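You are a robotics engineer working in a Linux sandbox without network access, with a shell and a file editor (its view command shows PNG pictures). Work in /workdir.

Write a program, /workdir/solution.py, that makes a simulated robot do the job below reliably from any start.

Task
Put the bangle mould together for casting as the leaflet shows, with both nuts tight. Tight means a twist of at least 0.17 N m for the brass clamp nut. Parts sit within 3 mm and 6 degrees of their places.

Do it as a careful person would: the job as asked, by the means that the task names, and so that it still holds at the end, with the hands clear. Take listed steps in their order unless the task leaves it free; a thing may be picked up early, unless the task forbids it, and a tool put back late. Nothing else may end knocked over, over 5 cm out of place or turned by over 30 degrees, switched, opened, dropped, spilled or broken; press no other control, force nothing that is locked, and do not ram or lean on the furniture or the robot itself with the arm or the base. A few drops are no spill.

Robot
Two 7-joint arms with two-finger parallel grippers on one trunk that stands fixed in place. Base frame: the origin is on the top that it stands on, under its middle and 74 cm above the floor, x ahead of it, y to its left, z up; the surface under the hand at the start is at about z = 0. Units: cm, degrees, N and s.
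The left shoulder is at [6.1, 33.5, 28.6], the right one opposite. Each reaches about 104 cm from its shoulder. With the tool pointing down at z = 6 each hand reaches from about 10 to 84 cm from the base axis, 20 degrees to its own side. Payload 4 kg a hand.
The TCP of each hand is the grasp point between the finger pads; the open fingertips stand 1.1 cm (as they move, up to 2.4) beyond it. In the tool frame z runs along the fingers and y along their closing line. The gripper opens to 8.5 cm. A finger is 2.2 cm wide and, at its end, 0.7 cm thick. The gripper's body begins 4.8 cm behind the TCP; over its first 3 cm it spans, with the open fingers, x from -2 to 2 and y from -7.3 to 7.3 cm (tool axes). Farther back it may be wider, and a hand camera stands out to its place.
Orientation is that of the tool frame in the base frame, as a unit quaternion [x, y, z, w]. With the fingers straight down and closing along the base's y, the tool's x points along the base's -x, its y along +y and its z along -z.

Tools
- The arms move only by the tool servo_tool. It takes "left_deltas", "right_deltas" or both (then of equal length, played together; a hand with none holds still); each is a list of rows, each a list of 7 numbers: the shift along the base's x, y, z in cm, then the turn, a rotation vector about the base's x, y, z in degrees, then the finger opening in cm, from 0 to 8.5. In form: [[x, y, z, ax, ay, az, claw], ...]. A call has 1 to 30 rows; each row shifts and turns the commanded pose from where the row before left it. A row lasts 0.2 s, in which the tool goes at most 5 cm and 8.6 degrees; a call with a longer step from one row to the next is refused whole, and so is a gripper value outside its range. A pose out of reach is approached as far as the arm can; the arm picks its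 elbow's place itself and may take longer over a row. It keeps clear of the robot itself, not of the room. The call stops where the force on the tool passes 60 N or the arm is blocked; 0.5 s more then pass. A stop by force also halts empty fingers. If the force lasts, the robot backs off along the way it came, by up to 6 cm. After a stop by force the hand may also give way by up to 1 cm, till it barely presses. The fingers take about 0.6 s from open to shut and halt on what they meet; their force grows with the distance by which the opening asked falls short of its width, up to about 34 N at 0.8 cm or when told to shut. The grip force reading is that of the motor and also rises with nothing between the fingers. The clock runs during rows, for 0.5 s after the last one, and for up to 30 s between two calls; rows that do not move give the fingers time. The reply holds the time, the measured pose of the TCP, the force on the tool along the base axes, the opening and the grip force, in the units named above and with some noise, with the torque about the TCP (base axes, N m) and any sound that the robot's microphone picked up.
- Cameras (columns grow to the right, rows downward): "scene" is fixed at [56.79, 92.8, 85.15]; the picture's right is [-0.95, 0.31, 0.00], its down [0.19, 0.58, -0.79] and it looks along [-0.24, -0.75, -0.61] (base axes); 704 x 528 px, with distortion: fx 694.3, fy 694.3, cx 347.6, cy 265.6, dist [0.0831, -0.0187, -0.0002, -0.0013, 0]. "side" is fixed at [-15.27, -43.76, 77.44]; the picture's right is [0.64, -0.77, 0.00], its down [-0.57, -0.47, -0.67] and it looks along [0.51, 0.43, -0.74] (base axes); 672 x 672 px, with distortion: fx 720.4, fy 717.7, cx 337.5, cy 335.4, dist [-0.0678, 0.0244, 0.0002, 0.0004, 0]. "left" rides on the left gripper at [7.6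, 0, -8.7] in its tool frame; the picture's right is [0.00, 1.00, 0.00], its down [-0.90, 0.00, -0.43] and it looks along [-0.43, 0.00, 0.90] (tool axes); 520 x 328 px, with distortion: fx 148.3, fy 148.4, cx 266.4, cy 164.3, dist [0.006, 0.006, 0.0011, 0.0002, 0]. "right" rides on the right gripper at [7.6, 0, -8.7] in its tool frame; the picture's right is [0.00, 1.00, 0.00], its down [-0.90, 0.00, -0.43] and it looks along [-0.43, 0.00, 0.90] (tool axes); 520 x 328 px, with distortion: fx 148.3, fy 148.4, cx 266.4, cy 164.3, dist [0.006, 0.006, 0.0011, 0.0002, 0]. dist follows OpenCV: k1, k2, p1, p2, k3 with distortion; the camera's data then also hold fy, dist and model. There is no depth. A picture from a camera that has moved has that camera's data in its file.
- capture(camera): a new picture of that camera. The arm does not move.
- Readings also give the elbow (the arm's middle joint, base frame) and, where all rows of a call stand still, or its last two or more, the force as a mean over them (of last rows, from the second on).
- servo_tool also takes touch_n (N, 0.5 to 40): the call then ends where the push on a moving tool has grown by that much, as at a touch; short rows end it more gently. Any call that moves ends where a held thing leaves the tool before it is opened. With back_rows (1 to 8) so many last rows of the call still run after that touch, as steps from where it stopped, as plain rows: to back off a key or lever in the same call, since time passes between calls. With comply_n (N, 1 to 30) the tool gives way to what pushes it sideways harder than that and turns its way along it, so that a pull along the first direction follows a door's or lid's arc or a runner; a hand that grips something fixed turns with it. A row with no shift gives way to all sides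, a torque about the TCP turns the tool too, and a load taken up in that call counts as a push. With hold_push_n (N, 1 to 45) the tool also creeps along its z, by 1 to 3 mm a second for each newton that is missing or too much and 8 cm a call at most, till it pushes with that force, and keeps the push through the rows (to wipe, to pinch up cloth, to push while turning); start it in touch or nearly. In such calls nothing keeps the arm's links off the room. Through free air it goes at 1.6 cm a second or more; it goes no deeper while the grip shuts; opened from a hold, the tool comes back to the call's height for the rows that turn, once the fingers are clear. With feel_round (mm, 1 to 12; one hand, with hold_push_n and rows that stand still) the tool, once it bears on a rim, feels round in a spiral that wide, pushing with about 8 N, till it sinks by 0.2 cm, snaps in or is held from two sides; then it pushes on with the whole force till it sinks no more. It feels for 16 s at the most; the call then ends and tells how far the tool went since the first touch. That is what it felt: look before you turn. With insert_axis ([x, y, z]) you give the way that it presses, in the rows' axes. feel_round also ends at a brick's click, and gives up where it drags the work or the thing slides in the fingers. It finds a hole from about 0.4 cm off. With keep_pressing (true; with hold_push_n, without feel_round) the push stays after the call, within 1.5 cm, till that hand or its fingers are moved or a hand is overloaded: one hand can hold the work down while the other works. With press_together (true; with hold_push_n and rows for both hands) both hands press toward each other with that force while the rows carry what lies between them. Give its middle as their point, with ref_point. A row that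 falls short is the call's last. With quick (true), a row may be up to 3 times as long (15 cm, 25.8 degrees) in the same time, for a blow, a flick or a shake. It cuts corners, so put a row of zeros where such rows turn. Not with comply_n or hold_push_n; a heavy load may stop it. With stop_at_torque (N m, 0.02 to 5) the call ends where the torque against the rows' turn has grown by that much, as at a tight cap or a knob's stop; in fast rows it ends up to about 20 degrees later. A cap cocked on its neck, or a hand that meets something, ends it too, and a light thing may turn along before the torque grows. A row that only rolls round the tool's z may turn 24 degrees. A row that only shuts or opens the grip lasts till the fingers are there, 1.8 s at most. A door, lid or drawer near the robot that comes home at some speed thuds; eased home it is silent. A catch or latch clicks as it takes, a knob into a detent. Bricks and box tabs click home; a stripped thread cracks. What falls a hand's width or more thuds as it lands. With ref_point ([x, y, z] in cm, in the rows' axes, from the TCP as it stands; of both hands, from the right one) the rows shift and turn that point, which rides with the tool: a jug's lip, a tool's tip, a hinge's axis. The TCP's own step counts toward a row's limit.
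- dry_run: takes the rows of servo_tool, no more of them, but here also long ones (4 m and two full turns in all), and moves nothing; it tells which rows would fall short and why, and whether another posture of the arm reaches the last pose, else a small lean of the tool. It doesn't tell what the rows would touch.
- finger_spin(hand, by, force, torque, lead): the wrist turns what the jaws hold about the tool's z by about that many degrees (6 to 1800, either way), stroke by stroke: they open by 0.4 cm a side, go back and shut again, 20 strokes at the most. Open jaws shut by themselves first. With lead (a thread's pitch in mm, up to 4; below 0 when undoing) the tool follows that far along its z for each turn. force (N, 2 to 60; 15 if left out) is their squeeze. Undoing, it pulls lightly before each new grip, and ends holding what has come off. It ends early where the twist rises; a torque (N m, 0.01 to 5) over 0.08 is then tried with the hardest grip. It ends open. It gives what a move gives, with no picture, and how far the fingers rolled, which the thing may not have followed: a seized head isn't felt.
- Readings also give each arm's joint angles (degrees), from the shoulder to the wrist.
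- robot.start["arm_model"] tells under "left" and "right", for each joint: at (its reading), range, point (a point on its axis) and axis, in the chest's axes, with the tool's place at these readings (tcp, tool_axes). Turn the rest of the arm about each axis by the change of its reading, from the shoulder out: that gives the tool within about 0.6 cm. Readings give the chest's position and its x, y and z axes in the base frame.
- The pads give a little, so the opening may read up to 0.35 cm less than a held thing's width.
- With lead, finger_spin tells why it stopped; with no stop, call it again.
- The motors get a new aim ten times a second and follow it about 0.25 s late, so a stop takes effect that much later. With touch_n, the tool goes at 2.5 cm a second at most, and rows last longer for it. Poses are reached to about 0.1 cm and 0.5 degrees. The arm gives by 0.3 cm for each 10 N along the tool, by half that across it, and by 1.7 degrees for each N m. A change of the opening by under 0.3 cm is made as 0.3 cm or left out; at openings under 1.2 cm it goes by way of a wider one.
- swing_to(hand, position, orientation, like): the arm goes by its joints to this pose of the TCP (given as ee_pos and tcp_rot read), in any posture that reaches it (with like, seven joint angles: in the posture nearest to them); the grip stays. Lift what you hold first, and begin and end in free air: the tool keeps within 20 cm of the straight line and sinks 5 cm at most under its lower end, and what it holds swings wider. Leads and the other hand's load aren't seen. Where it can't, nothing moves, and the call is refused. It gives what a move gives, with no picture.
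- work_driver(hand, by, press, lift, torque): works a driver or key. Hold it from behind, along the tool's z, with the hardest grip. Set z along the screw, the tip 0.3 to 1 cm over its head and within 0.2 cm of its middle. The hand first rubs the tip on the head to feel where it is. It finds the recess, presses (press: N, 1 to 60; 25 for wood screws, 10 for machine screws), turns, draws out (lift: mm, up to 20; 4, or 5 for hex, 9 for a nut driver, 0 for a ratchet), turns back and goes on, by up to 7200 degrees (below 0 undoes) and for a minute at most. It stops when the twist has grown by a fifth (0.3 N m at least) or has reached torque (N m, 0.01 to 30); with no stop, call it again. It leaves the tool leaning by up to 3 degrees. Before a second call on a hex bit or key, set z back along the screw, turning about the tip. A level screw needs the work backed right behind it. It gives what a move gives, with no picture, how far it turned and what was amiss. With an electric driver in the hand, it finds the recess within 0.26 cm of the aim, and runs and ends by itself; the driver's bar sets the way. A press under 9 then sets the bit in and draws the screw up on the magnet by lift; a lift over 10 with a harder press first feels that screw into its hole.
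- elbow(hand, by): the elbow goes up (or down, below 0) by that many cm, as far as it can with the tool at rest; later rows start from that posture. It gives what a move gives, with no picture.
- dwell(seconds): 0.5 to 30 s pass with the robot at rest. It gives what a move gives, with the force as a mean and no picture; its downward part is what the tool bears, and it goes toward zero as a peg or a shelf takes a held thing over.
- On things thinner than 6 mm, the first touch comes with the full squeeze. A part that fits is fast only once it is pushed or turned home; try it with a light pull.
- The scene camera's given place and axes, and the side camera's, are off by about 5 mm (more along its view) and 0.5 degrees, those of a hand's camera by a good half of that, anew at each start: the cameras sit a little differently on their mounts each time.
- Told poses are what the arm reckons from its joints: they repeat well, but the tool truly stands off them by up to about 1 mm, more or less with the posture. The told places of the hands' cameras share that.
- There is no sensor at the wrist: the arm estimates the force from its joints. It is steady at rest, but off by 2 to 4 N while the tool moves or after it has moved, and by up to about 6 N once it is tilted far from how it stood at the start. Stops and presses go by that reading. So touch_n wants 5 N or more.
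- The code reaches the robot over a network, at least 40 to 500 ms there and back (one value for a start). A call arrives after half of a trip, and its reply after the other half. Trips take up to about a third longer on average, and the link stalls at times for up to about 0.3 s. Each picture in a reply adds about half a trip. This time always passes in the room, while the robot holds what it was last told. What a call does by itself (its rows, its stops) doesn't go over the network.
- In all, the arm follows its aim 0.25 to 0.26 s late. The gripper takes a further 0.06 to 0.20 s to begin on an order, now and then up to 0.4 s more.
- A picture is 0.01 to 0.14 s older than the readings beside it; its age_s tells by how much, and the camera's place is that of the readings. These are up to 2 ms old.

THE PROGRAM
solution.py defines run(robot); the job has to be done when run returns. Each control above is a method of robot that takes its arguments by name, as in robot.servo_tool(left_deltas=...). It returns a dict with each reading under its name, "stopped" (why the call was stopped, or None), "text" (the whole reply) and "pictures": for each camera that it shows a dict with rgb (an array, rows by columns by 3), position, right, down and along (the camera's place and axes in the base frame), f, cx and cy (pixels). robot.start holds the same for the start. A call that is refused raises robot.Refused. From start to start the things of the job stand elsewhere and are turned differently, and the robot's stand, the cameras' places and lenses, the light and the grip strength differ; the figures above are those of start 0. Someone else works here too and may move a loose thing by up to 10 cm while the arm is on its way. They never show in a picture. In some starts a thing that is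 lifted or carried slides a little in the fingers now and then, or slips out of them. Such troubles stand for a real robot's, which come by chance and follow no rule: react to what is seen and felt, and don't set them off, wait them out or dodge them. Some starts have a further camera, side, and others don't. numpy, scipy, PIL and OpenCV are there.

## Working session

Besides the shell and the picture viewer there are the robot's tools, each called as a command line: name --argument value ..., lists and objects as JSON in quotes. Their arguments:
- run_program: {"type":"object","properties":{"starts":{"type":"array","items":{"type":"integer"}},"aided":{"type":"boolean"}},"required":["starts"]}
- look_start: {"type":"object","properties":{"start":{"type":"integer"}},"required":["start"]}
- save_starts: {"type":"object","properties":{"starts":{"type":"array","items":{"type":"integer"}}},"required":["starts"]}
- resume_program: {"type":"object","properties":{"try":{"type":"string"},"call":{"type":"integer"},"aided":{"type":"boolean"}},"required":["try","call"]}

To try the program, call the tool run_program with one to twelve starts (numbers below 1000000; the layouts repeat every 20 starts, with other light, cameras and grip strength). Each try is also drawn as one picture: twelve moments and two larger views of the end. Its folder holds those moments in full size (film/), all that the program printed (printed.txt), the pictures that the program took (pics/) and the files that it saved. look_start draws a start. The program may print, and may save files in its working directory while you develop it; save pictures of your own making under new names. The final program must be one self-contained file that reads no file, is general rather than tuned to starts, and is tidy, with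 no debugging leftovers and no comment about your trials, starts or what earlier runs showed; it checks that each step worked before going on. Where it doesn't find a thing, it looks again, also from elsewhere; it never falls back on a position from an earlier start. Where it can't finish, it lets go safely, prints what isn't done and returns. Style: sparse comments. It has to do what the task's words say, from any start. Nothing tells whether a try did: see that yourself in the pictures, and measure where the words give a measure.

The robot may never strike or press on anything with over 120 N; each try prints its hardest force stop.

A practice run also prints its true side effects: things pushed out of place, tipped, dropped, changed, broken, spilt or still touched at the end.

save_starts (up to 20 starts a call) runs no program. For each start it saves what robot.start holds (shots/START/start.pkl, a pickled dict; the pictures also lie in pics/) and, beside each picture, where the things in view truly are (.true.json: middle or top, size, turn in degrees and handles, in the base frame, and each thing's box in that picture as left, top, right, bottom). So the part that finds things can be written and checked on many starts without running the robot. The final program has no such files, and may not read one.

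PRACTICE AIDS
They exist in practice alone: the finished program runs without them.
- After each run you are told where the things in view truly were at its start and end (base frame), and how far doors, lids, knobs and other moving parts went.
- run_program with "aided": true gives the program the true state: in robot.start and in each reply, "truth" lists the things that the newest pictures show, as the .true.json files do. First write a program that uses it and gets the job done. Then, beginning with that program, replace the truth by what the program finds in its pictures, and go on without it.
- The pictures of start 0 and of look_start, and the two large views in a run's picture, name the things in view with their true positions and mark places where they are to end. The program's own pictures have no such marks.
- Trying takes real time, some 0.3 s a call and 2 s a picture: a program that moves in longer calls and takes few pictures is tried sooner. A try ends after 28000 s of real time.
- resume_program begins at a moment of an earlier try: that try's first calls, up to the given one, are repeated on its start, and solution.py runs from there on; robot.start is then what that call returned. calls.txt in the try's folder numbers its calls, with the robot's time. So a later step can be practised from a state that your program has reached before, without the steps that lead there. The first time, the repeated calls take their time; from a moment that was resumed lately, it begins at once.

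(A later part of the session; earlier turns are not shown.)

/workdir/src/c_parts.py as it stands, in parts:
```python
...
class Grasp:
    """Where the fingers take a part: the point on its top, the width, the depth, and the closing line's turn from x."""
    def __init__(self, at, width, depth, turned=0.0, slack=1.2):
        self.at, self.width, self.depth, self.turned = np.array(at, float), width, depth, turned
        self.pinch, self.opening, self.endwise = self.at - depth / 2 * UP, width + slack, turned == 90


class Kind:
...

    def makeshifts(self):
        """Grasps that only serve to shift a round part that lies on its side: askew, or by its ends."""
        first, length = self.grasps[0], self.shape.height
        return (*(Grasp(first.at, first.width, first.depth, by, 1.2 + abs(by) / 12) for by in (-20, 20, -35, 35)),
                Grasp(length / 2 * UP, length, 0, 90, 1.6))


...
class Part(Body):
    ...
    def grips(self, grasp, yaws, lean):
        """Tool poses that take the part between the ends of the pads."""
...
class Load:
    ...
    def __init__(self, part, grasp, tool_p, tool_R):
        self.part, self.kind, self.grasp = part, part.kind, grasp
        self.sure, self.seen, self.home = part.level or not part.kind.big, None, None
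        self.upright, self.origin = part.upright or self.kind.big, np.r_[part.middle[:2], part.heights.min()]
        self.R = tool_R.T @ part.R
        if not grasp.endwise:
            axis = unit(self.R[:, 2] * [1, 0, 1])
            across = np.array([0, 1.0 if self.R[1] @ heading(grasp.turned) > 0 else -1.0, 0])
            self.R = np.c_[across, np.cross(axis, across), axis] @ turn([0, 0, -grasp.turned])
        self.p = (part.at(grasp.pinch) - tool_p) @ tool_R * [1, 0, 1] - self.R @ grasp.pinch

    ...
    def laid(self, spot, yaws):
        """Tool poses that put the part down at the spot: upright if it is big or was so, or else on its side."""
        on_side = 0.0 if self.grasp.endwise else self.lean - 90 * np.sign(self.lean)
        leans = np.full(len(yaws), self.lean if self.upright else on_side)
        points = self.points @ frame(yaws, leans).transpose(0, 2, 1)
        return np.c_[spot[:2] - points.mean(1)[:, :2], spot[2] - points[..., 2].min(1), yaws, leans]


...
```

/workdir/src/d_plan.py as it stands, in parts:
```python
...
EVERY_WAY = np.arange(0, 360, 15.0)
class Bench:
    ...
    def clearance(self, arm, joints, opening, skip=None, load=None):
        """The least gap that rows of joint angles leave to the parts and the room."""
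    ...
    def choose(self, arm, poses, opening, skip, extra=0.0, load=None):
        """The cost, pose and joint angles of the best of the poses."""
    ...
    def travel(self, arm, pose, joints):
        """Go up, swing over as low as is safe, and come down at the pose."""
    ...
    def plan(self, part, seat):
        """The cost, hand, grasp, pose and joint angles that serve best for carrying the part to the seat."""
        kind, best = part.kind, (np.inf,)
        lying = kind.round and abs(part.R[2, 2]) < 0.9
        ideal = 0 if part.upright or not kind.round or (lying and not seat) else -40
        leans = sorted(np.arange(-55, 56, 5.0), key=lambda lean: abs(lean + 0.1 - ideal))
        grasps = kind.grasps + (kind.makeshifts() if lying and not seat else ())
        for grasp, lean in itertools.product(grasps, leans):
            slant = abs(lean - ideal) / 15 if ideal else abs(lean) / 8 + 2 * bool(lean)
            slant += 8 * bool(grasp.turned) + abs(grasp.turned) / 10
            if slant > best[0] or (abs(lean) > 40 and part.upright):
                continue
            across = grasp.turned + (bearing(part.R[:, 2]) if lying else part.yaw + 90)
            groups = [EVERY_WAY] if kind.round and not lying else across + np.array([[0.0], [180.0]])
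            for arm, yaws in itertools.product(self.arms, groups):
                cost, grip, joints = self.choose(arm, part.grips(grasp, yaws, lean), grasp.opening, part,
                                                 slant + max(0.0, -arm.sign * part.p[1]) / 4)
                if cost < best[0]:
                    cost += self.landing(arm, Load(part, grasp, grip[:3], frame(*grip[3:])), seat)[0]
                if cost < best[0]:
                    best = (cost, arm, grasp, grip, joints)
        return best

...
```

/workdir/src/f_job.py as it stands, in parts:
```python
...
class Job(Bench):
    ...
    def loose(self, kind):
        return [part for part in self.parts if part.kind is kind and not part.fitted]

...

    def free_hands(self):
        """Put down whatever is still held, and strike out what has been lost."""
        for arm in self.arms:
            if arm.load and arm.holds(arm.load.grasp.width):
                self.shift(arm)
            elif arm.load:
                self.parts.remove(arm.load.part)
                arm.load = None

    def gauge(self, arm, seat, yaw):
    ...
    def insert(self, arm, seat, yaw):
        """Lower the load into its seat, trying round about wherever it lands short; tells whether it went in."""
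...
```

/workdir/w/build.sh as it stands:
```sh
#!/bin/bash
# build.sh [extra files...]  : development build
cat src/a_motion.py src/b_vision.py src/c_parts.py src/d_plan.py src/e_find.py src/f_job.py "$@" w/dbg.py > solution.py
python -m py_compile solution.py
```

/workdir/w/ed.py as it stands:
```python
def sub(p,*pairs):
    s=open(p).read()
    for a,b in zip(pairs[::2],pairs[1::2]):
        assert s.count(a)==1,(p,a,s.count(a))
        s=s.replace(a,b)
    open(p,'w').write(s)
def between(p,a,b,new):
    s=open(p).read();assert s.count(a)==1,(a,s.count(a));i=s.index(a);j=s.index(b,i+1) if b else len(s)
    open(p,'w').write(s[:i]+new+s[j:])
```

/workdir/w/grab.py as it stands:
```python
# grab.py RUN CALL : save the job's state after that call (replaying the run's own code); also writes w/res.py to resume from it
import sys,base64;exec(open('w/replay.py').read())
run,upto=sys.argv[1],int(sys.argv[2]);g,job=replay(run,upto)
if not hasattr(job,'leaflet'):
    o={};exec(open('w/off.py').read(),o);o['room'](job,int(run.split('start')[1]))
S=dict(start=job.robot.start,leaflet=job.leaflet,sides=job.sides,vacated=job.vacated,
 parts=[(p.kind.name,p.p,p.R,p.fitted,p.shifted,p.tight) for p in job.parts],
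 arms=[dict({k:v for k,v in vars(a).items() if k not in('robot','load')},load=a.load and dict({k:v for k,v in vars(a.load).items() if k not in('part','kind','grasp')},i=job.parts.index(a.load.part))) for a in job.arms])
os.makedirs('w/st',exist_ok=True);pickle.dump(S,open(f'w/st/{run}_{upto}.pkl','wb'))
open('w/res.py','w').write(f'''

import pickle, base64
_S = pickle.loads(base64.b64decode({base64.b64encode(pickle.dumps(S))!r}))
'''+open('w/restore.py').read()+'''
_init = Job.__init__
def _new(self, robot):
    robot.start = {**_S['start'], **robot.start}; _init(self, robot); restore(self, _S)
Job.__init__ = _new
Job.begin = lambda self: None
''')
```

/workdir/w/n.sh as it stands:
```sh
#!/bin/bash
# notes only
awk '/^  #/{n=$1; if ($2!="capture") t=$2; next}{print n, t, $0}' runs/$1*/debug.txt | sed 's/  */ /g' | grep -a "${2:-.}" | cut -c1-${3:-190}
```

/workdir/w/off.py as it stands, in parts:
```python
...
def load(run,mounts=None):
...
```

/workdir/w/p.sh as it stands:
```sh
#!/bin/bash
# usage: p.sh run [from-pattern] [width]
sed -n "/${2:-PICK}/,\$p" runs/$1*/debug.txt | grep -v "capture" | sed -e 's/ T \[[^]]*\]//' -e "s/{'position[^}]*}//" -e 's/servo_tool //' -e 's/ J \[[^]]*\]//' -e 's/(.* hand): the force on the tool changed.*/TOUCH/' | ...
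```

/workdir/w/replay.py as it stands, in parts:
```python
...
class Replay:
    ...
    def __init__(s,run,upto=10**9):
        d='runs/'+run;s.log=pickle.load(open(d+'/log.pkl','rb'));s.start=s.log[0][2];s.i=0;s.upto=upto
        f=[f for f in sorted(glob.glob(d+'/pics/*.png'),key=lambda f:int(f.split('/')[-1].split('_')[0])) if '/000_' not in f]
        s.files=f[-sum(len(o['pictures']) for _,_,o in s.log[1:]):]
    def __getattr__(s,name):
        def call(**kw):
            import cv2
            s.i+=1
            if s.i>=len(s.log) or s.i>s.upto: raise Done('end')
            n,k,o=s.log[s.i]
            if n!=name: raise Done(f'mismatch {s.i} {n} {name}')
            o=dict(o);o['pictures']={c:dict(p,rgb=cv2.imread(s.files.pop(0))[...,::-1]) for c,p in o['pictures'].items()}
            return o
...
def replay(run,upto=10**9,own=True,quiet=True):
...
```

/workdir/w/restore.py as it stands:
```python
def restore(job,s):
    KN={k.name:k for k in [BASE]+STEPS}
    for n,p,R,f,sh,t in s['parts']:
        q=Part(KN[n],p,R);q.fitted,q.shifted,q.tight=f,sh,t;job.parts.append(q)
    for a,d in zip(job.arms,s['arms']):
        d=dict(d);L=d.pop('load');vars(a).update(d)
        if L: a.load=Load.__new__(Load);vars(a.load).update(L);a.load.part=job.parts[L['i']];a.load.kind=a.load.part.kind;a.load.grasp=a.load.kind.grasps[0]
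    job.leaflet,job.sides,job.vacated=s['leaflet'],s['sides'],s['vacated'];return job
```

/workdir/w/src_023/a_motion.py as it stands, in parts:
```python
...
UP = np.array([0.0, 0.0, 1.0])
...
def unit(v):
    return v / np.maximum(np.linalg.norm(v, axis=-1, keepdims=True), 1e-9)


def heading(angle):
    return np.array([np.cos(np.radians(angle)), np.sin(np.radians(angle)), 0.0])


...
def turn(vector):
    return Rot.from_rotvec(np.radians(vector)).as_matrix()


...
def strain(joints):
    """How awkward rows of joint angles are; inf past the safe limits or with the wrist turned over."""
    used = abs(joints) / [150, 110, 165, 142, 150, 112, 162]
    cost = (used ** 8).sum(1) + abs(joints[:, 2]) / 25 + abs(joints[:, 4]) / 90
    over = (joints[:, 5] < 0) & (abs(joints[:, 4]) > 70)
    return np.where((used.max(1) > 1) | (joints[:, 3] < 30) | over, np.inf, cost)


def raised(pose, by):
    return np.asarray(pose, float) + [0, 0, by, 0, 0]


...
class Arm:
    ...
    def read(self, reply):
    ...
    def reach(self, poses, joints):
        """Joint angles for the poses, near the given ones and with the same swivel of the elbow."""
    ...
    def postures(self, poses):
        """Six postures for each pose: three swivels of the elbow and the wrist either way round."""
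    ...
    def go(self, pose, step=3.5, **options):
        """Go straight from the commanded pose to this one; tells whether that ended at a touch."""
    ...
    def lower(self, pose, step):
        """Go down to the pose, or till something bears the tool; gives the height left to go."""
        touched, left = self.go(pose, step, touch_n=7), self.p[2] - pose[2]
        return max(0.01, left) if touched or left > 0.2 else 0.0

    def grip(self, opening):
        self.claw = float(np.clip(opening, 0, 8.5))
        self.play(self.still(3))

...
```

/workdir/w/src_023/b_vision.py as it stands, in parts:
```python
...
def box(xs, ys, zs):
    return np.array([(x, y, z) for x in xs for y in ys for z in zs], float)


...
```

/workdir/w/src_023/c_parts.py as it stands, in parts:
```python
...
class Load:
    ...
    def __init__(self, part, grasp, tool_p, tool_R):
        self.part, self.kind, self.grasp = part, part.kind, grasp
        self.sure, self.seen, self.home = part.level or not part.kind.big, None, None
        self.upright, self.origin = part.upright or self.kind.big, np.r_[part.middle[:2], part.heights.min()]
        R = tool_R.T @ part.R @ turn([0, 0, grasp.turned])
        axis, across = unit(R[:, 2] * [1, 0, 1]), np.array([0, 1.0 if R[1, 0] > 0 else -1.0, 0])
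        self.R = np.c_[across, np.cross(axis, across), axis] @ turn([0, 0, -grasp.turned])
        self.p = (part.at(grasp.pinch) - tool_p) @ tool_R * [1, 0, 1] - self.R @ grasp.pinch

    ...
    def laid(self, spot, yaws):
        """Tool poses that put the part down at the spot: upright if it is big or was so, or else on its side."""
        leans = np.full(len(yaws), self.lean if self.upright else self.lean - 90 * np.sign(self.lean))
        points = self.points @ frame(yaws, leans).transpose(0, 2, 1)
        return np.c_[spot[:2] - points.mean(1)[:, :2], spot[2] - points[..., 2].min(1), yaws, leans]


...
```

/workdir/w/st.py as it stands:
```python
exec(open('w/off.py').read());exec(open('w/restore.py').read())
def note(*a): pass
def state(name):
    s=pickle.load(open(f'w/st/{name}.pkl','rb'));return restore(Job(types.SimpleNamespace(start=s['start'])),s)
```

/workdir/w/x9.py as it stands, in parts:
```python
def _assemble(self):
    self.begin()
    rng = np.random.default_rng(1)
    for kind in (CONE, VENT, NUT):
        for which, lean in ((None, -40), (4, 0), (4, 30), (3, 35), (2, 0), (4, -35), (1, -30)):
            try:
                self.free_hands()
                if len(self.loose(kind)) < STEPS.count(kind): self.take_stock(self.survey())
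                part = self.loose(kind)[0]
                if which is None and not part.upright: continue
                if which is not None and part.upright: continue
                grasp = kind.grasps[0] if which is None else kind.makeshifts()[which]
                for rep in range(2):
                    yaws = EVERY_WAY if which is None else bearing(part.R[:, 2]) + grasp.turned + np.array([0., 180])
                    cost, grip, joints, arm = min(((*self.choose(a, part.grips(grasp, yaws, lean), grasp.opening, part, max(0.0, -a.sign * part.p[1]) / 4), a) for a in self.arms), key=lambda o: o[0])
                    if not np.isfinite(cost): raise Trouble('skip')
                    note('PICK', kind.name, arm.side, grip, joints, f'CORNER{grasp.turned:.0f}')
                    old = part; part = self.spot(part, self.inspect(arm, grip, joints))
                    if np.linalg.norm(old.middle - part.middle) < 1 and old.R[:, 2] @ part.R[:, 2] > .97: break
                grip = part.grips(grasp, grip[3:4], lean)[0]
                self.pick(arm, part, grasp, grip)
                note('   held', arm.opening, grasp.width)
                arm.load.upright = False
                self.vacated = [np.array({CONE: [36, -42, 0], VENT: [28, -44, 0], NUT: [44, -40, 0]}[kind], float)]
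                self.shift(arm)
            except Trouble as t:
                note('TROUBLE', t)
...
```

View /workdir/runs/025_start54/film.png

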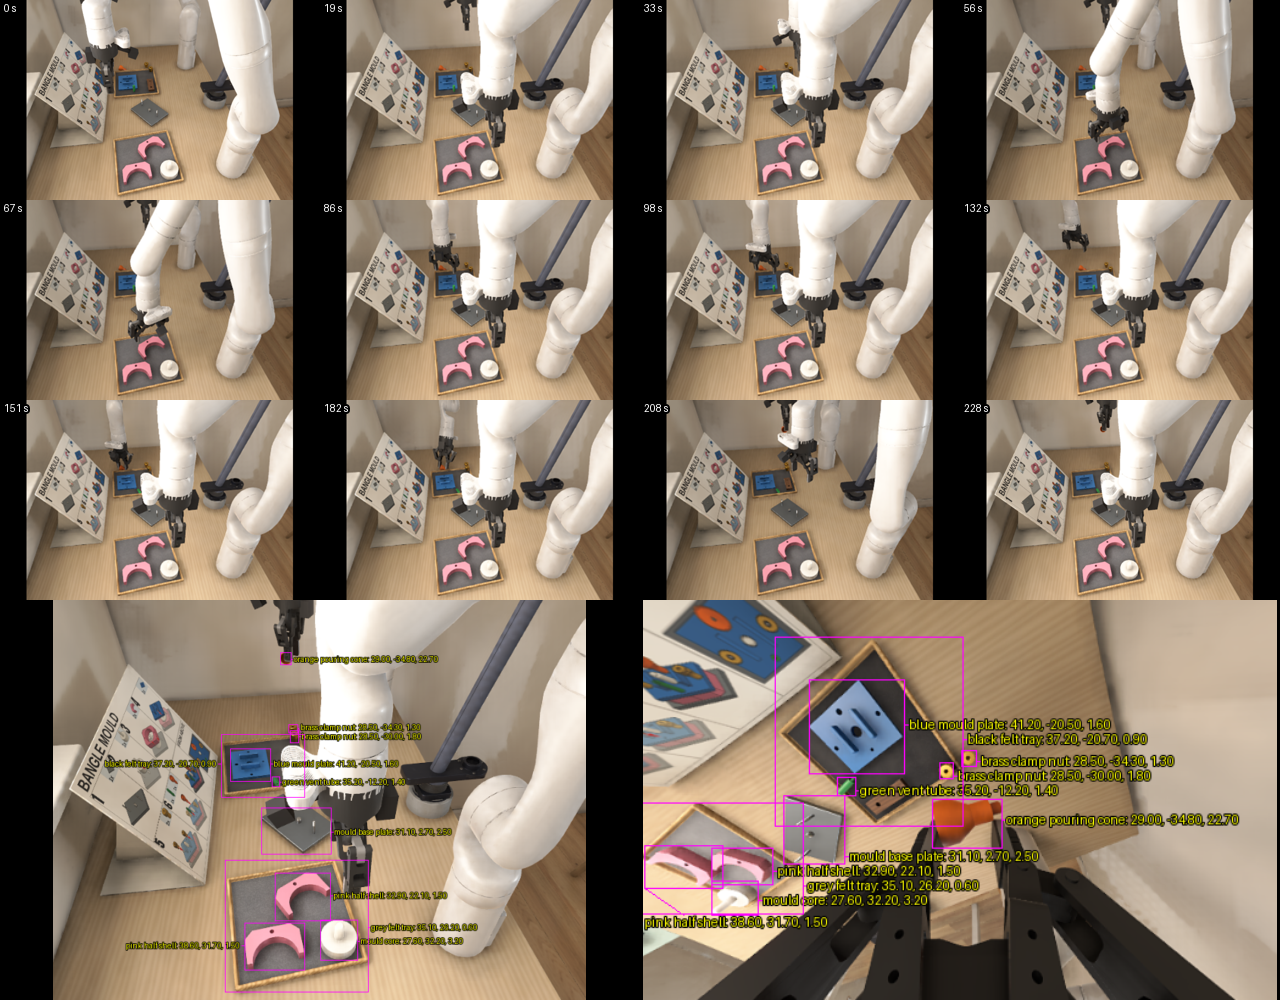

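```bash
cd /workdir; cat > /tmp/e.py <<'E'
import sys;sys.path.insert(0,'w')
from ed import *
sub('src/c_parts.py','''        self.pinch, self.opening, self.endwise = self.at - depth / 2 * UP, width + slack, turned == 90
''','''        self.pinch, self.opening = self.at - depth / 2 * UP, width + slack
''','''    def makeshifts(self):
        """Grasps that only serve to shift a round part that lies on its side: askew, or by its ends."""
        first, length = self.grasps[0], self.shape.height
        return (*(Grasp(first.at, first.width, first.depth, by, 1.2 + abs(by) / 12) for by in (-20, 20, -35, 35)),
                Grasp(length / 2 * UP, length, 0, 90, 1.6))
''','''    def makeshifts(self):
        """Skewed grasps for shifting a round part that lies on its side; the jaws turn it square as they shut."""
        best = self.grasps[0]
        return tuple(Grasp(best.at, best.width, best.depth, by, 1.2 + abs(by) / 14) for by in (-20, 20, -35, 35, -50, 50))
''','''        self.R = tool_R.T @ part.R
        if not grasp.endwise:
            axis = unit(self.R[:, 2] * [1, 0, 1])
            across = np.array([0, 1.0 if self.R[1] @ heading(grasp.turned) > 0 else -1.0, 0])
            self.R = np.c_[across, np.cross(axis, across), axis] @ turn([0, 0, -grasp.turned])
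''','''        R = tool_R.T @ part.R @ turn([0, 0, grasp.turned])
        axis, across = unit(R[:, 2] * [1, 0, 1]), np.array([0, 1.0 if R[1, 0] > 0 else -1.0, 0])
        self.R = np.c_[across, np.cross(axis, across), axis] @ turn([0, 0, -grasp.turned])
''','''        on_side = 0.0 if self.grasp.endwise else self.lean - 90 * np.sign(self.lean)
        leans = np.full(len(yaws), self.lean if self.upright else on_side)
''','''        leans = np.full(len(yaws), self.lean if self.upright else self.lean - 90 * np.sign(self.lean))
''')
sub('src/f_job.py','''            elif arm.load:
                self.parts.remove(arm.load.part)
                arm.load = None
''','''            elif arm.load:
                self.shed(arm)
''','''    def free_hands(self):
''','''    def shed(self, arm):
        """Strike out a part that has left its place in the fingers; if it hangs on there, take it back."""
        load, arm.load = arm.load, None
        self.parts.remove(load.part)
        arm.go(raised(arm.aim, 4), 1.0)
        arm.grip(0)
        note('   shed', arm.opening, arm.squeeze)
        if arm.opening > 0.3:
            pose, joints = load.home
            self.travel(arm, raised(pose, 6), arm.reach(raised(pose, 6), joints)[0])
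            arm.lower(pose, 0.3)
        arm.grip(load.grasp.opening + 1)

    def free_hands(self):
''')
sub('w/x9.py',"((None, -40), (4, 0), (4, 30), (3, 35), (2, 0), (4, -35), (1, -30))","((None, 35), (3, 35), (4, 0), (5, 35), (2, -30), (4, 40))",
"                part = self.loose(kind)[0]\n","                if not self.loose(kind): continue\n                part = self.loose(kind)[0]\n")
E
python /tmp/e.py; w/build.sh w/x9.py
```

```text
(no output)
```

run_program --starts '[43]'

```text
start 43: the program ran to its end; ended at 208 s after 91 calls; force stops 0; side effects: none; picture: runs/026_start43/film.png
truly, at the start (base frame, cm): mould base plate middle [36.5, -2.2, 2.5], turned 134.0 degrees; mould core middle [28.2, 19.7, 3.2], turned -85.0 degrees; pink half shell middle [38.6, 25.0, 1.5], turned 101.0 degrees; pink half shell middle [38.8, 15.4, 1.5], turned 95.0 degrees; blue mould plate middle [39.8, -25.0, 1.6], turned -90.0 degrees; orange pouring cone middle [31.7, -17.2, 2.6], turned 81.0 degrees; green vent tube middle [32.4, -22.0, 1.1], turned -89.0 degrees; brass clamp nut middle [32.6, -38.0, 1.3], turned -70.0 degrees; brass clamp nut middle [27.8, -31.1, 1.8], turned -89.0 degrees; leaflet middle [61.6, -3.9, 13.3], turned -86.0 degrees; black felt tray middle [35.8, -25.0, 0.9], turned -90.0 degrees; grey felt tray middle [34.4, 20.2, 0.6], turned -85.0 degrees
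truly, at the end (base frame, cm): mould base plate middle [36.5, -2.2, 2.5], turned 134.0 degrees; mould core middle [28.2, 19.7, 3.2], turned -85.0 degrees; pink half shell middle [38.6, 25.0, 1.5], turned 101.0 degrees; pink half shell middle [38.8, 15.4, 1.5], turned 95.0 degrees; blue mould plate middle [38.5, -25.9, 1.6], turned -89.0 degrees; orange pouring cone middle [31.7, -17.2, 2.6], turned 81.0 degrees; green vent tube middle [31.8, -21.8, 1.1], turned -89.0 degrees; brass clamp nut middle [32.6, -38.0, 1.3], turned -70.0 degrees; brass clamp nut middle [27.8, -31.1, 1.8], turned -89.0 degrees; black felt tray middle [35.8, -25.0, 0.9], turned -90.0 degrees; grey felt tray middle [34.4, 20.2, 0.6], turned -85.0 degrees
The mould is put together and both nuts are tight.
```

```bash
cd /workdir; w/n.sh 026_start43 "PICK\|TROUB\|held\|shed\|locate" 130 | sed -n '/PICK/,$p' | sed 's/\] \[.*\] CORNER/] T/'
```

```text
#33 96.8 PICK pouring cone right [ 32.27 -16.9 5.77 210. 35. ] T0
#40 128.1 locate pouring cone [ 31.79 -17.25 2.85] t0 y-0.0 r0.95 m0.81 c0.91; [ 31.61 -17.32 3.84] t0 y-0.0 r0.31 m0.36 c0.55;
#48 138.2 held 3.0 3.02
#54 147.6 TROUBLE skip
#54 147.6 TROUBLE skip
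#54 147.6 TROUBLE skip
#54 147.6 TROUBLE skip
#54 147.6 PICK vent tube right [ 34.16 -22.65 3.18 130.14 40. ] T-50
#60 153.9 locate vent tube [ 32.37 -22.03 1.12] t90 y0.2 r0.90 m0.77 c0.91; [ 32.38 -22.04 1.13] t90 y0.2 r0.81 m0.75 c0.91;
#67 173.0 TROUBLE the fingers missed the vent tube
#67 173.0 PICK nut right [ 33.35 -38.14 4.32 165. 35. ] T0
#75 181.2 locate nut [ 32.64 -38.08 1.48] t0 y-0.0 r0.71 m0.65 c0.75; [ 32.64 -38.08 1.48] t0 y-0.0 r0.63 m0.65 c0.76;
#83 194.2 held 2.43 2.36
```

```bash
cd /workdir; w/p.sh 026_start43 "held" 200 | head -14; python w/grab.py 026_start43 48 | tail -1; cat > /tmp/t.py <<'E'
exec(open('w/st.py').read())
job=state('026_start43_48');arm=job.arms[1];L=arm.load;print(L.lean,L.upright,job.vacated,job.sides)
for p in L.laid(job.vacated[0],EVERY_WAY[::3]):
    J=arm.postures(p[None]);print(p,strain(J).min(),job.clearance(arm,J[strain(J).argmin()][None],3.6,L.part,L.points))
E
python /tmp/t.py
```

```text
   held 3.0 3.02
   route 1.3 z12
  #49 139.8 r  [32.37, -16.9, 11.99] F [-0.7, -1.4, -0.7] w 3.0 17.4
  #50 140.5 swing_to r  [32.37, -16.91, 11.96] F [-0.9, -1.3, -0.9] w 3.0 17.0
  #51 141.7 r  [32.37, -16.91, 8.36] F [-1.1, -1.9, -0.6] w 3.0 17.3
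  #52 144.5 r {'touch_n': 7} [32.41, -16.88, 5.86] F [-2.0, -1.6, 0.7] w 3.0 17.4 stopped in row 11 TOUCH
  #53 145.9 r  [32.41, -16.88, 5.85] F [-2.1, -1.7, 0.3] w 3.84 0.2
  #54 147.6 r  [32.38, -16.9, 10.37] F [-1.2, -0.6, -1.1] w 3.84 0.2
TROUBLE skip
TROUBLE skip
TROUBLE skip
TROUBLE skip
PICK vent tube right [ 34.16 -22.65   3.18 130.14  40.  ] [ -6.95  48.05   0.   113.5  -32.42  54.71 -15.3 ] CORNER-50
   route 1.3 z9Traceback (most recent call last):
  File "/workdir/w/grab.py", line 3, in <module>
    run,upto=sys.argv[1],int(sys.argv[2]);g,job=replay(run,upto)
                                                ~~~~~~^^^^^^^^^^
  File "<string>", line 24, in replay
  File "sol", line 1587, in _assemble
  File "sol", line 1217, in begin
  File "sol", line 230, in __init__
KeyError: 'rgb'
Traceback (most recent call last):
  File "/tmp/t.py", line 2, in <module>
    job=state('026_start43_48');arm=job.arms[1];L=arm.load;print(L.lean,L.upright,job.vacated,job.sides)
  File "<string>", line 4, in state
FileNotFoundError: [Errno 2] No such file or directory: 'w/st/026_start43_48.pkl'
```

```bash
cd /workdir; python - <<'E'
import sys;sys.path.insert(0,'w')
from ed import *
sub('w/replay.py',"""        f=[f for f""","""        import cv2
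        s.start=dict(s.start,pictures={c:dict(p,rgb=cv2.imread(f'{d}/pics/000_{c}.png')[...,::-1]) for c,p in s.start['pictures'].items() if c in('left','right')})
        f=[f for f""")
sub('w/grab.py',"start=job.robot.start,","start=dict(job.robot.start,pictures={}),")
E
python w/grab.py 026_start43 48 | tail -1; python /tmp/t.py
```

```text
stopped 49 Done('end')
35.048527774855856 False [array([ 36., -42.,   0.])] [np.float64(57.5), np.float64(62.25)]
[ 39.056 -42.      2.19    0.    -54.951] 2.2238334730501865 [-0.217]
[ 38.161 -39.839   2.19   45.    -54.951] 1.6477511221932297 [-0.217]
[ 36.    -38.944   2.19   90.    -54.951] 2.628247814291656 [-5.]
[ 33.839 -39.839   2.19  135.    -54.951] inf [-5.]
[ 32.944 -42.      2.19  180.    -54.951] inf [-15.715]
[ 33.839 -44.161   2.19  225.    -54.951] inf [-9.64]
[ 36.    -45.056   2.19  270.    -54.951] 1.689007832846169 [-13.148]
[ 38.161 -44.161   2.19  315.    -54.951] 1.9630167574460675 [-4.839]
```

```bash
cd /workdir; cat > /tmp/e.py <<'E'
import sys;sys.path.insert(0,'w')
from ed import *
sub('src/d_plan.py','''            for arm, yaws in itertools.product(self.arms, groups):
                cost, grip, joints = self.choose(arm, part.grips(grasp, yaws, lean), grasp.opening, part,
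                                                 slant + max(0.0, -arm.sign * part.p[1]) / 4)
''','''            swept = box((-1.1, 1.1), (grasp.opening / 2,), (0, 2.4)) if lying and grasp.turned else None
            for arm, yaws in itertools.product(self.arms, groups):
                cost, grip, joints = self.choose(arm, part.grips(grasp, yaws, lean), grasp.opening, part,
                                                 slant + max(0.0, -arm.sign * part.p[1]) / 4, swept)
''')
sub('w/x9.py',"(None, 35)","(None, 44)","max(0.0, -a.sign * part.p[1]) / 4)","max(0.0, -a.sign * part.p[1]) / 4, box((-1.1, 1.1), (grasp.opening / 2,), (0, 2.4)))")
E
python /tmp/e.py; w/build.sh w/x9.py
```

```text
(no output)
```

run_program --starts '[53]'

```text
start 53: the program ran to its end; ended at 530 s after 223 calls; force stops 0; side effects: none; picture: runs/027_start53/film.png
truly, at the start (base frame, cm): mould base plate middle [24.5, -6.2, 2.5], turned 119.0 degrees; mould core middle [24.6, 16.0, 3.2], turned -90.0 degrees; pink half shell middle [34.8, 21.2, 1.5], turned -90.0 degrees; pink half shell middle [34.8, 10.8, 1.5], turned 90.0 degrees; blue mould plate middle [35.3, -31.8, 1.6], turned -103.0 degrees; orange pouring cone middle [23.3, -23.5, 3.1], turned -90.0 degrees; green vent tube middle [28.2, -21.1, 2.5], turned 140.0 degrees; brass clamp nut middle [21.6, -36.9, 1.8], turned 26.0 degrees; brass clamp nut middle [23.7, -45.0, 1.3], turned -40.0 degrees; leaflet middle [58.4, -8.9, 13.3], turned -89.0 degrees; grey felt tray middle [30.8, 16.0, 0.6], turned -90.0 degrees; black felt tray middle [30.8, -30.0, 0.9], turned -90.0 degrees
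truly, at the end (base frame, cm): mould base plate middle [24.5, -6.2, 2.5], turned 119.0 degrees; mould core middle [24.6, 16.0, 3.2], turned -90.0 degrees; pink half shell middle [34.8, 21.2, 1.5], turned -90.0 degrees; pink half shell middle [34.8, 10.8, 1.5], turned 90.0 degrees; blue mould plate middle [34.8, -31.6, 1.6], turned -100.0 degrees; orange pouring cone middle [36.0, -43.5, 1.1], turned 125.0 degrees; green vent tube middle [26.3, -16.0, 0.6], turned -70.0 degrees; brass clamp nut middle [20.9, -36.4, 1.8], turned 25.0 degrees; brass clamp nut middle [23.6, -45.0, 1.3], turned -41.0 degrees; black felt tray middle [30.1, -29.4, 0.9], turned -91.0 degrees; grey felt tray middle [30.8, 16.0, 0.6], turned -90.0 degrees; leaflet middle [58.4, -8.9, 13.3], turned -89.0 degrees
The mould is put together and both nuts are tight.
```

```bash
cd /workdir; w/n.sh 027_start53 "PICK\|TROUB\|held\|shed\|locate" 100 | sed -n '/PICK/,$p' | sed 's/\] \[.*\] CORNER/] T/'
```

```text
#33 105.2 PICK pouring cone right [ 24.11 -23.05 6.18 210. 44. ] [ 29.22 46.37 0. 111.78 0.59 65.85 
#40 131.9 locate pouring cone [ 23.25 -23.52 3.24] t0 y-0.0 r0.76 m0.64 c0.87; [ 23.31 -23.59 4.39] 
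#48 144.0 held 2.97 3.02
#54 169.5 PICK pouring cone right [ 37.64 -42.99 2.97 169.99 35. ] [-15.07 52.2 0. 93.78 3.1 68.95 3
#62 185.7 locate pouring cone [ 36.03 -42.05 1.71] t98 y-43.6 r0.84 m0.76 c0.91; [ 36.12 -42.08 2.73
#68 205.5 TROUBLE the fingers missed the pouring cone
#68 205.5 PICK pouring cone right [ 36.89 -42.87 2.87 86.43 0. ] [-17.98 33.16 0. 129.42 0. 17.42 -7
#76 218.6 locate pouring cone [ 35.91 -42.45 1.97] t87 y-36.9 r0.53 m0.57 c0.83; [ 36.05 -42.37 1.53
#82 232.4 TROUBLE the fingers missed the pouring cone
#82 232.4 PICK pouring cone right [ 37.56 -43.02 3.48 193.07 35. ] [-7.17 50.4 0. 97.3 12.53 66.13 1
#90 245.8 locate pouring cone [ 35.76 -42.37 1.84] t87 y-36.5 r0.13 m0.25 c0.39; [ 35.91 -42.39 3.19
#90 245.8 TROUBLE the pouring cone is not where it was
#105 280.6 locate core [24.58 16.06 2.43] t0 y0.0 r0.89 m0.90 c0.79; [35.07 8.67 2.38] t0 y-0.0 r-0.
#105 280.6 locate half shell [34.8 11.22 1.43] t0 y90.0 r0.95 m0.93 c0.89; [34.8 20.86 1.43] t0 y-90
#105 280.6 locate plate [ 35.31 -32.21 1.24] t0 y77.7 r0.90 m0.87 c0.96; [ 35.31 -32.21 1.24] t0 y77
#105 280.6 locate nut [ 23.61 -45.03 1.28] t0 y-0.0 r0.73 m0.82 c0.62; [ 23.61 -45.05 1.27] t0 y-0.0
#105 280.6 locate vent tube [ 27.26 -18.61 1.38] t116 y91.6 r0.74 m0.80 c0.81; [ 27.2 -18.51 1.03] t
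#105 280.6 locate pouring cone [ 35.7 -43.95 1.07] t76 y-36.3 r0.71 m0.72 c0.79; [ 36.27 -44.71 1.54
#105 280.6 PICK pouring cone right [ 36.83 -45.19 2.88 -71.26 -30. ] [-37.05 46.3 0. 106.62 -20.24 5
#112 316.5 locate pouring cone [ 35.72 -43.96 0.97] t76 y-36.7 r0.92 m0.78 c0.91; [ 35.72 -43.96 0.9
#120 330.0 held 3.05 3.02
#126 345.5 PICK pouring cone right [ 36.97 -42.01 3.87 -95.01 40. ] [ 18.1 44.46 0. 126.4 57.9 44.26
#134 360.6 locate pouring cone [ 36.16 -43.51 1.09] t74 y-3.7 r0.66 m0.68 c0.89; [ 36.16 -43.37 1.13
#134 360.6 TROUBLE skip
#134 360.6 PICK vent tube right [ 27.68 -18.13 2.75 126.59 35. ] [ 0.86 43.05 0. 130.54 -47.67 39.05
#142 381.1 locate vent tube [ 27.2 -18.63 1.39] t116 y91.6 r0.81 m0.68 c0.89; [ 27.22 -18.76 1.48] t
#146 393.5 TROUBLE something is in the way of the vent tube
#146 393.5 PICK vent tube right [ 27.17 -17.55 2.57 221.64 0. ] [ 35.84 31.07 0. 140.72 0.01 8.22 5.
#154 405.0 locate vent tube [ 27.21 -18.66 1.38] t116 y91.7 r0.94 m0.81 c0.90; [ 27.23 -18.44 1.44] 
#163 420.4 held 1.15 1.2
#173 455.7 PICK vent tube right [ 27.09 -16.89 2.73 271.56 35. ] [ 58.49 45.61 0. 116.65 23.86 50.68
#181 465.9 locate vent tube [ 26.19 -16.05 0.5 ] t90 y19.8 r0.83 m0.76 c0.96; [ 26.38 -16. 0.44] t90
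#181 465.9 TROUBLE skip
#181 465.9 TROUBLE skip
#181 465.9 PICK vent tube right [ 28.08 -16.08 2.74 149.84 40. ] [ 9.8 48.09 0. 116.13 -31.18 52.9 -
#189 480.1 locate vent tube [ 26.13 -15.94 0.52] t90 y19.7 r0.84 m0.70 c0.92; [ 26.13 -15.95 0.53] t
#193 490.7 TROUBLE something is in the way of the vent tube
#193 490.7 PICK nut right [ 24.44 -45.51 3.95 150. 44. ] [-32.3 50.23 0. 108.49 1.76 65.27 0.91] COR
#201 501.3 locate nut [ 23.63 -44.92 1.43] t0 y-0.0 r0.59 m0.58 c0.65; [ 23.63 -44.92 1.44] t0 y-0.0
#209 514.0 held 2.44 2.36
```

```bash
cd /workdir; w/build.sh
```

```text
(no output)
```

run_program --starts '[53,55,56,57,58,59]'

```text
start 53: the program ran to its end; ended at 1155 s after 415 calls; force stops 0; side effects: none; picture: runs/028_start53/film.png
truly, at the start (base frame, cm): mould base plate middle [24.5, -6.2, 2.5], turned 119.0 degrees; mould core middle [24.6, 16.0, 3.2], turned -90.0 degrees; pink half shell middle [34.8, 21.2, 1.5], turned -90.0 degrees; pink half shell middle [34.8, 10.8, 1.5], turned 90.0 degrees; blue mould plate middle [35.3, -31.8, 1.6], turned -103.0 degrees; orange pouring cone middle [23.3, -23.5, 3.1], turned -90.0 degrees; green vent tube middle [28.2, -21.1, 2.5], turned 140.0 degrees; brass clamp nut middle [21.6, -36.9, 1.8], turned 26.0 degrees; brass clamp nut middle [23.7, -45.0, 1.3], turned -40.0 degrees; leaflet middle [58.4, -8.9, 13.3], turned -89.0 degrees; grey felt tray middle [30.8, 16.0, 0.6], turned -90.0 degrees; black felt tray middle [30.8, -30.0, 0.9], turned -90.0 degrees
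truly, at the end (base frame, cm): mould base plate middle [24.4, -6.1, 2.5], turned 119.0 degrees; mould core middle [24.4, -6.1, 3.9], turned -105.0 degrees; pink half shell middle [23.1, -3.6, 2.2], turned 119.0 degrees; pink half shell middle [25.8, -8.8, 2.2], turned -61.0 degrees; blue mould plate middle [24.4, -6.1, 4.3], turned -61.0 degrees; orange pouring cone middle [27.4, -4.4, 5.3], turned -90.0 degrees; green vent tube middle [21.4, -7.8, 5.2], turned 172.0 degrees; brass clamp nut middle [26.8, -10.4, 5.3], turned 110.0 degrees; brass clamp nut middle [22.1, -1.8, 5.3], turned 92.0 degrees; black felt tray middle [30.8, -30.0, 0.9], turned -90.0 degrees; grey felt tray middle [30.8, 16.0, 0.6], turned -90.0 degrees; leaflet middle [58.4, -8.9, 13.3], turned -89.0 degrees
The mould is put together and both nuts are tight.

start 55: the program ran to its end; ended at 1146 s after 399 calls; force stops 0; side effects: none; picture: runs/028_start55/film.png
truly, at the start (base frame, cm): mould base plate middle [22.8, -2.7, 2.5], turned -169.0 degrees; mould core middle [18.3, 21.4, 3.2], turned -98.0 degrees; pink half shell middle [28.5, 23.6, 1.5], turned -94.0 degrees; pink half shell middle [27.7, 13.2, 1.5], turned 86.0 degrees; blue mould plate middle [29.3, -24.3, 1.6], turned -91.0 degrees; orange pouring cone middle [21.6, -20.5, 2.6], turned 87.0 degrees; green vent tube middle [30.7, -32.5, 2.5], turned -112.0 degrees; brass clamp nut middle [21.0, -25.4, 1.8], turned 4.0 degrees; brass clamp nut middle [23.2, -39.5, 1.3], turned -9.0 degrees; leaflet middle [50.0, -4.8, 13.3], turned -93.0 degrees; black felt tray middle [25.3, -24.2, 0.9], turned -91.0 degrees; grey felt tray middle [24.1, 18.7, 0.6], turned -94.0 degrees
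truly, at the end (base frame, cm): mould base plate middle [22.8, -2.7, 2.5], turned -169.0 degrees; mould core middle [22.7, -2.7, 3.9], turned -112.0 degrees; pink half shell middle [19.9, -3.4, 2.2], turned -169.0 degrees; pink half shell middle [25.6, -2.2, 2.2], turned 11.0 degrees; blue mould plate middle [22.8, -2.7, 4.3], turned 11.0 degrees; orange pouring cone middle [22.1, 0.7, 5.3], turned 146.0 degrees; green vent tube middle [23.4, -6.1, 5.2], turned 23.0 degrees; brass clamp nut middle [18.0, -3.7, 5.3], turned -75.0 degrees; brass clamp nut middle [27.6, -1.7, 5.3], turned 10.0 degrees; black felt tray middle [25.3, -24.2, 0.9], turned -91.0 degrees; grey felt tray middle [24.1, 18.7, 0.6], turned -94.0 degrees; leaflet middle [50.0, -4.8, 13.3], turned -93.0 degrees
The mould is put together and both nuts are tight.

start 56: the program ran to its end; ended at 1175 s after 388 calls; force stops 0; side effects: none; picture: runs/028_start56/film.png
truly, at the start (base frame, cm): mould base plate middle [33.2, -0.9, 2.5], turned 44.0 degrees; mould core middle [23.2, 14.8, 3.2], turned -46.0 degrees; pink half shell middle [33.1, 25.7, 1.5], turned -170.0 degrees; pink half shell middle [34.6, 15.3, 1.5], turned 89.0 degrees; blue mould plate middle [33.6, -25.3, 1.6], turned 159.0 degrees; orange pouring cone middle [23.7, -16.4, 3.1], turned -94.0 degrees; green vent tube middle [26.2, -38.1, 2.0], turned -112.0 degrees; brass clamp nut middle [21.8, -38.0, 1.3], turned -173.0 degrees; brass clamp nut middle [34.5, -37.7, 1.3], turned -173.0 degrees; leaflet middle [56.8, -0.4, 13.3], turned -88.0 degrees; black felt tray middle [30.7, -23.4, 0.9], turned -94.0 degrees; grey felt tray middle [30.7, 20.6, 0.6], turned -92.0 degrees
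truly, at the end (base frame, cm): mould base plate middle [33.2, -0.9, 2.5], turned 44.0 degrees; mould core middle [33.2, -0.9, 3.9], turned -92.0 degrees; pink half shell middle [31.0, -3.0, 2.2], turned -137.0 degrees; pink half shell middle [35.3, 1.1, 2.2], turned 44.0 degrees; blue mould plate middle [33.3, -0.9, 4.3], turned -137.0 degrees; orange pouring cone middle [35.7, -3.4, 5.3], turned 100.0 degrees; green vent tube middle [30.9, 1.6, 5.2], turned 37.0 degrees; brass clamp nut middle [29.6, -4.3, 5.3], turned -134.0 degrees; brass clamp nut middle [36.7, 2.5, 5.3], turned -87.0 degrees; black felt tray middle [30.7, -23.4, 0.9], turned -94.0 degrees; grey felt tray middle [30.7, 20.6, 0.6], turned -92.0 degrees
The mould is put together and both nuts are tight.

start 57: the program ran to its end; ended at 1013 s after 378 calls; force stops 0; side effects: none; picture: runs/028_start57/film.png
truly, at the start (base frame, cm): mould base plate middle [29.7, 10.3, 2.5], turned -92.0 degrees; mould core middle [23.8, 26.3, 3.2], turned -126.0 degrees; pink half shell middle [34.8, 36.2, 1.5], turned -90.0 degrees; pink half shell middle [34.8, 25.8, 1.5], turned 90.0 degrees; blue mould plate middle [34.5, -13.2, 1.6], turned -85.0 degrees; orange pouring cone middle [26.0, -30.1, 2.1], turned -29.0 degrees; green vent tube middle [30.2, -21.7, 2.5], turned 42.0 degrees; brass clamp nut middle [21.9, -22.9, 1.8], turned 19.0 degrees; brass clamp nut middle [34.8, -22.8, 1.8], turned -121.0 degrees; leaflet middle [55.7, 15.8, 13.3], turned -92.0 degrees; grey felt tray middle [30.8, 31.0, 0.6], turned -90.0 degrees; black felt tray middle [30.5, -13.6, 0.9], turned -85.0 degrees
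truly, at the end (base frame, cm): mould base plate middle [29.7, 10.3, 2.5], turned -92.0 degrees; mould core middle [29.7, 10.3, 3.9], turned -156.0 degrees; pink half shell middle [29.6, 7.3, 2.2], turned -93.0 degrees; pink half shell middle [29.8, 13.2, 2.2], turned 88.0 degrees; blue mould plate middle [29.7, 10.3, 4.3], turned -92.0 degrees; orange pouring cone middle [33.2, 10.1, 5.3], turned -43.0 degrees; green vent tube middle [26.3, 10.4, 5.2], turned 88.0 degrees; brass clamp nut middle [29.8, 15.2, 5.3], turned -122.0 degrees; brass clamp nut middle [29.5, 5.4, 5.3], turned -44.0 degrees; grey felt tray middle [30.8, 31.0, 0.6], turned -90.0 degrees; black felt tray middle [30.5, -13.6, 0.9], turned -86.0 degrees; leaflet middle [55.7, 15.8, 13.3], turned -92.0 degrees
The mould is put together and both nuts are tight.

start 58: the program ran to its end; ended at 1263 s after 473 calls; force stops 0; side effects: none; picture: runs/028_start58/film.png
truly, at the start (base frame, cm): mould base plate middle [21.2, 4.2, 2.5], turned -73.0 degrees; mould core middle [18.5, 22.3, 3.2], turned 38.0 degrees; pink half shell middle [29.8, 31.2, 1.5], turned -90.0 degrees; pink half shell middle [29.8, 20.8, 1.5], turned 90.0 degrees; blue mould plate middle [29.8, -20.0, 1.6], turned -90.0 degrees; orange pouring cone middle [18.3, -13.5, 3.1], turned -90.0 degrees; green vent tube middle [22.1, -21.0, 2.5], turned -146.0 degrees; brass clamp nut middle [18.3, -28.3, 1.8], turned -64.0 degrees; brass clamp nut middle [23.4, -35.0, 1.3], turned -53.0 degrees; leaflet middle [52.0, -1.3, 13.3], turned -94.0 degrees; black felt tray middle [25.8, -20.0, 0.9], turned -90.0 degrees; grey felt tray middle [25.8, 26.0, 0.6], turned -90.0 degrees
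truly, at the end (base frame, cm): mould base plate middle [21.2, 4.2, 2.5], turned -73.0 degrees; mould core middle [21.2, 4.2, 3.9], turned 22.0 degrees; pink half shell middle [22.1, 1.4, 2.2], turned -73.0 degrees; pink half shell middle [20.3, 7.0, 2.2], turned 106.0 degrees; blue mould plate middle [21.2, 4.2, 4.3], turned -73.0 degrees; orange pouring cone middle [24.5, 5.3, 5.3], turned -134.0 degrees; green vent tube middle [17.9, 3.3, 5.2], turned -116.0 degrees; brass clamp nut middle [22.6, -0.5, 5.3], turned -12.0 degrees; brass clamp nut middle [19.8, 8.9, 5.3], turned -1.0 degrees; grey felt tray middle [25.8, 26.0, 0.6], turned -90.0 degrees; black felt tray middle [25.8, -20.0, 0.9], turned -90.0 degrees; leaflet middle [52.0, -1.3, 13.3], turned -94.0 degrees
The mould is put together and both nuts are tight.

start 59: the program ran to its end; ended at 1104 s after 383 calls; force stops 0; side effects: none; picture: runs/028_start59/film.png
truly, at the start (base frame, cm): mould base plate middle [22.9, 4.6, 2.5], turned 165.0 degrees; mould core middle [18.1, 25.9, 3.2], turned -89.0 degrees; pink half shell middle [24.7, 33.5, 1.5], turned 92.0 degrees; pink half shell middle [28.5, 20.9, 1.5], turned 91.0 degrees; blue mould plate middle [29.8, -20.0, 1.6], turned -90.0 degrees; orange pouring cone middle [25.4, -29.9, 2.6], turned -26.0 degrees; green vent tube middle [21.7, -19.2, 2.5], turned -109.0 degrees; brass clamp nut middle [21.8, -23.2, 1.8], turned -143.0 degrees; brass clamp nut middle [30.5, -28.9, 1.8], turned 58.0 degrees; leaflet middle [48.8, 6.9, 13.3], turned -89.0 degrees; grey felt tray middle [24.3, 26.0, 0.6], turned -89.0 degrees; black felt tray middle [25.8, -20.0, 0.9], turned -90.0 degrees
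truly, at the end (base frame, cm): mould base plate middle [22.9, 4.6, 2.5], turned 164.0 degrees; mould core middle [22.9, 4.6, 3.9], turned -119.0 degrees; pink half shell middle [25.8, 3.9, 2.2], turned -17.0 degrees; pink half shell middle [20.0, 5.4, 2.2], turned 164.0 degrees; blue mould plate middle [22.9, 4.7, 4.3], turned -15.0 degrees; orange pouring cone middle [23.8, 8.0, 5.3], turned 35.0 degrees; green vent tube middle [22.0, 1.4, 5.2], turned -125.0 degrees; brass clamp nut middle [18.2, 5.9, 5.3], turned 109.0 degrees; brass clamp nut middle [27.7, 3.3, 5.3], turned -11.0 degrees; grey felt tray middle [24.3, 26.1, 0.6], turned -89.0 degrees; black felt tray middle [25.8, -20.0, 0.9], turned -90.0 degrees; leaflet middle [48.8, 6.9, 13.3], turned -89.0 degrees
The mould is put together and both nuts are tight.
```

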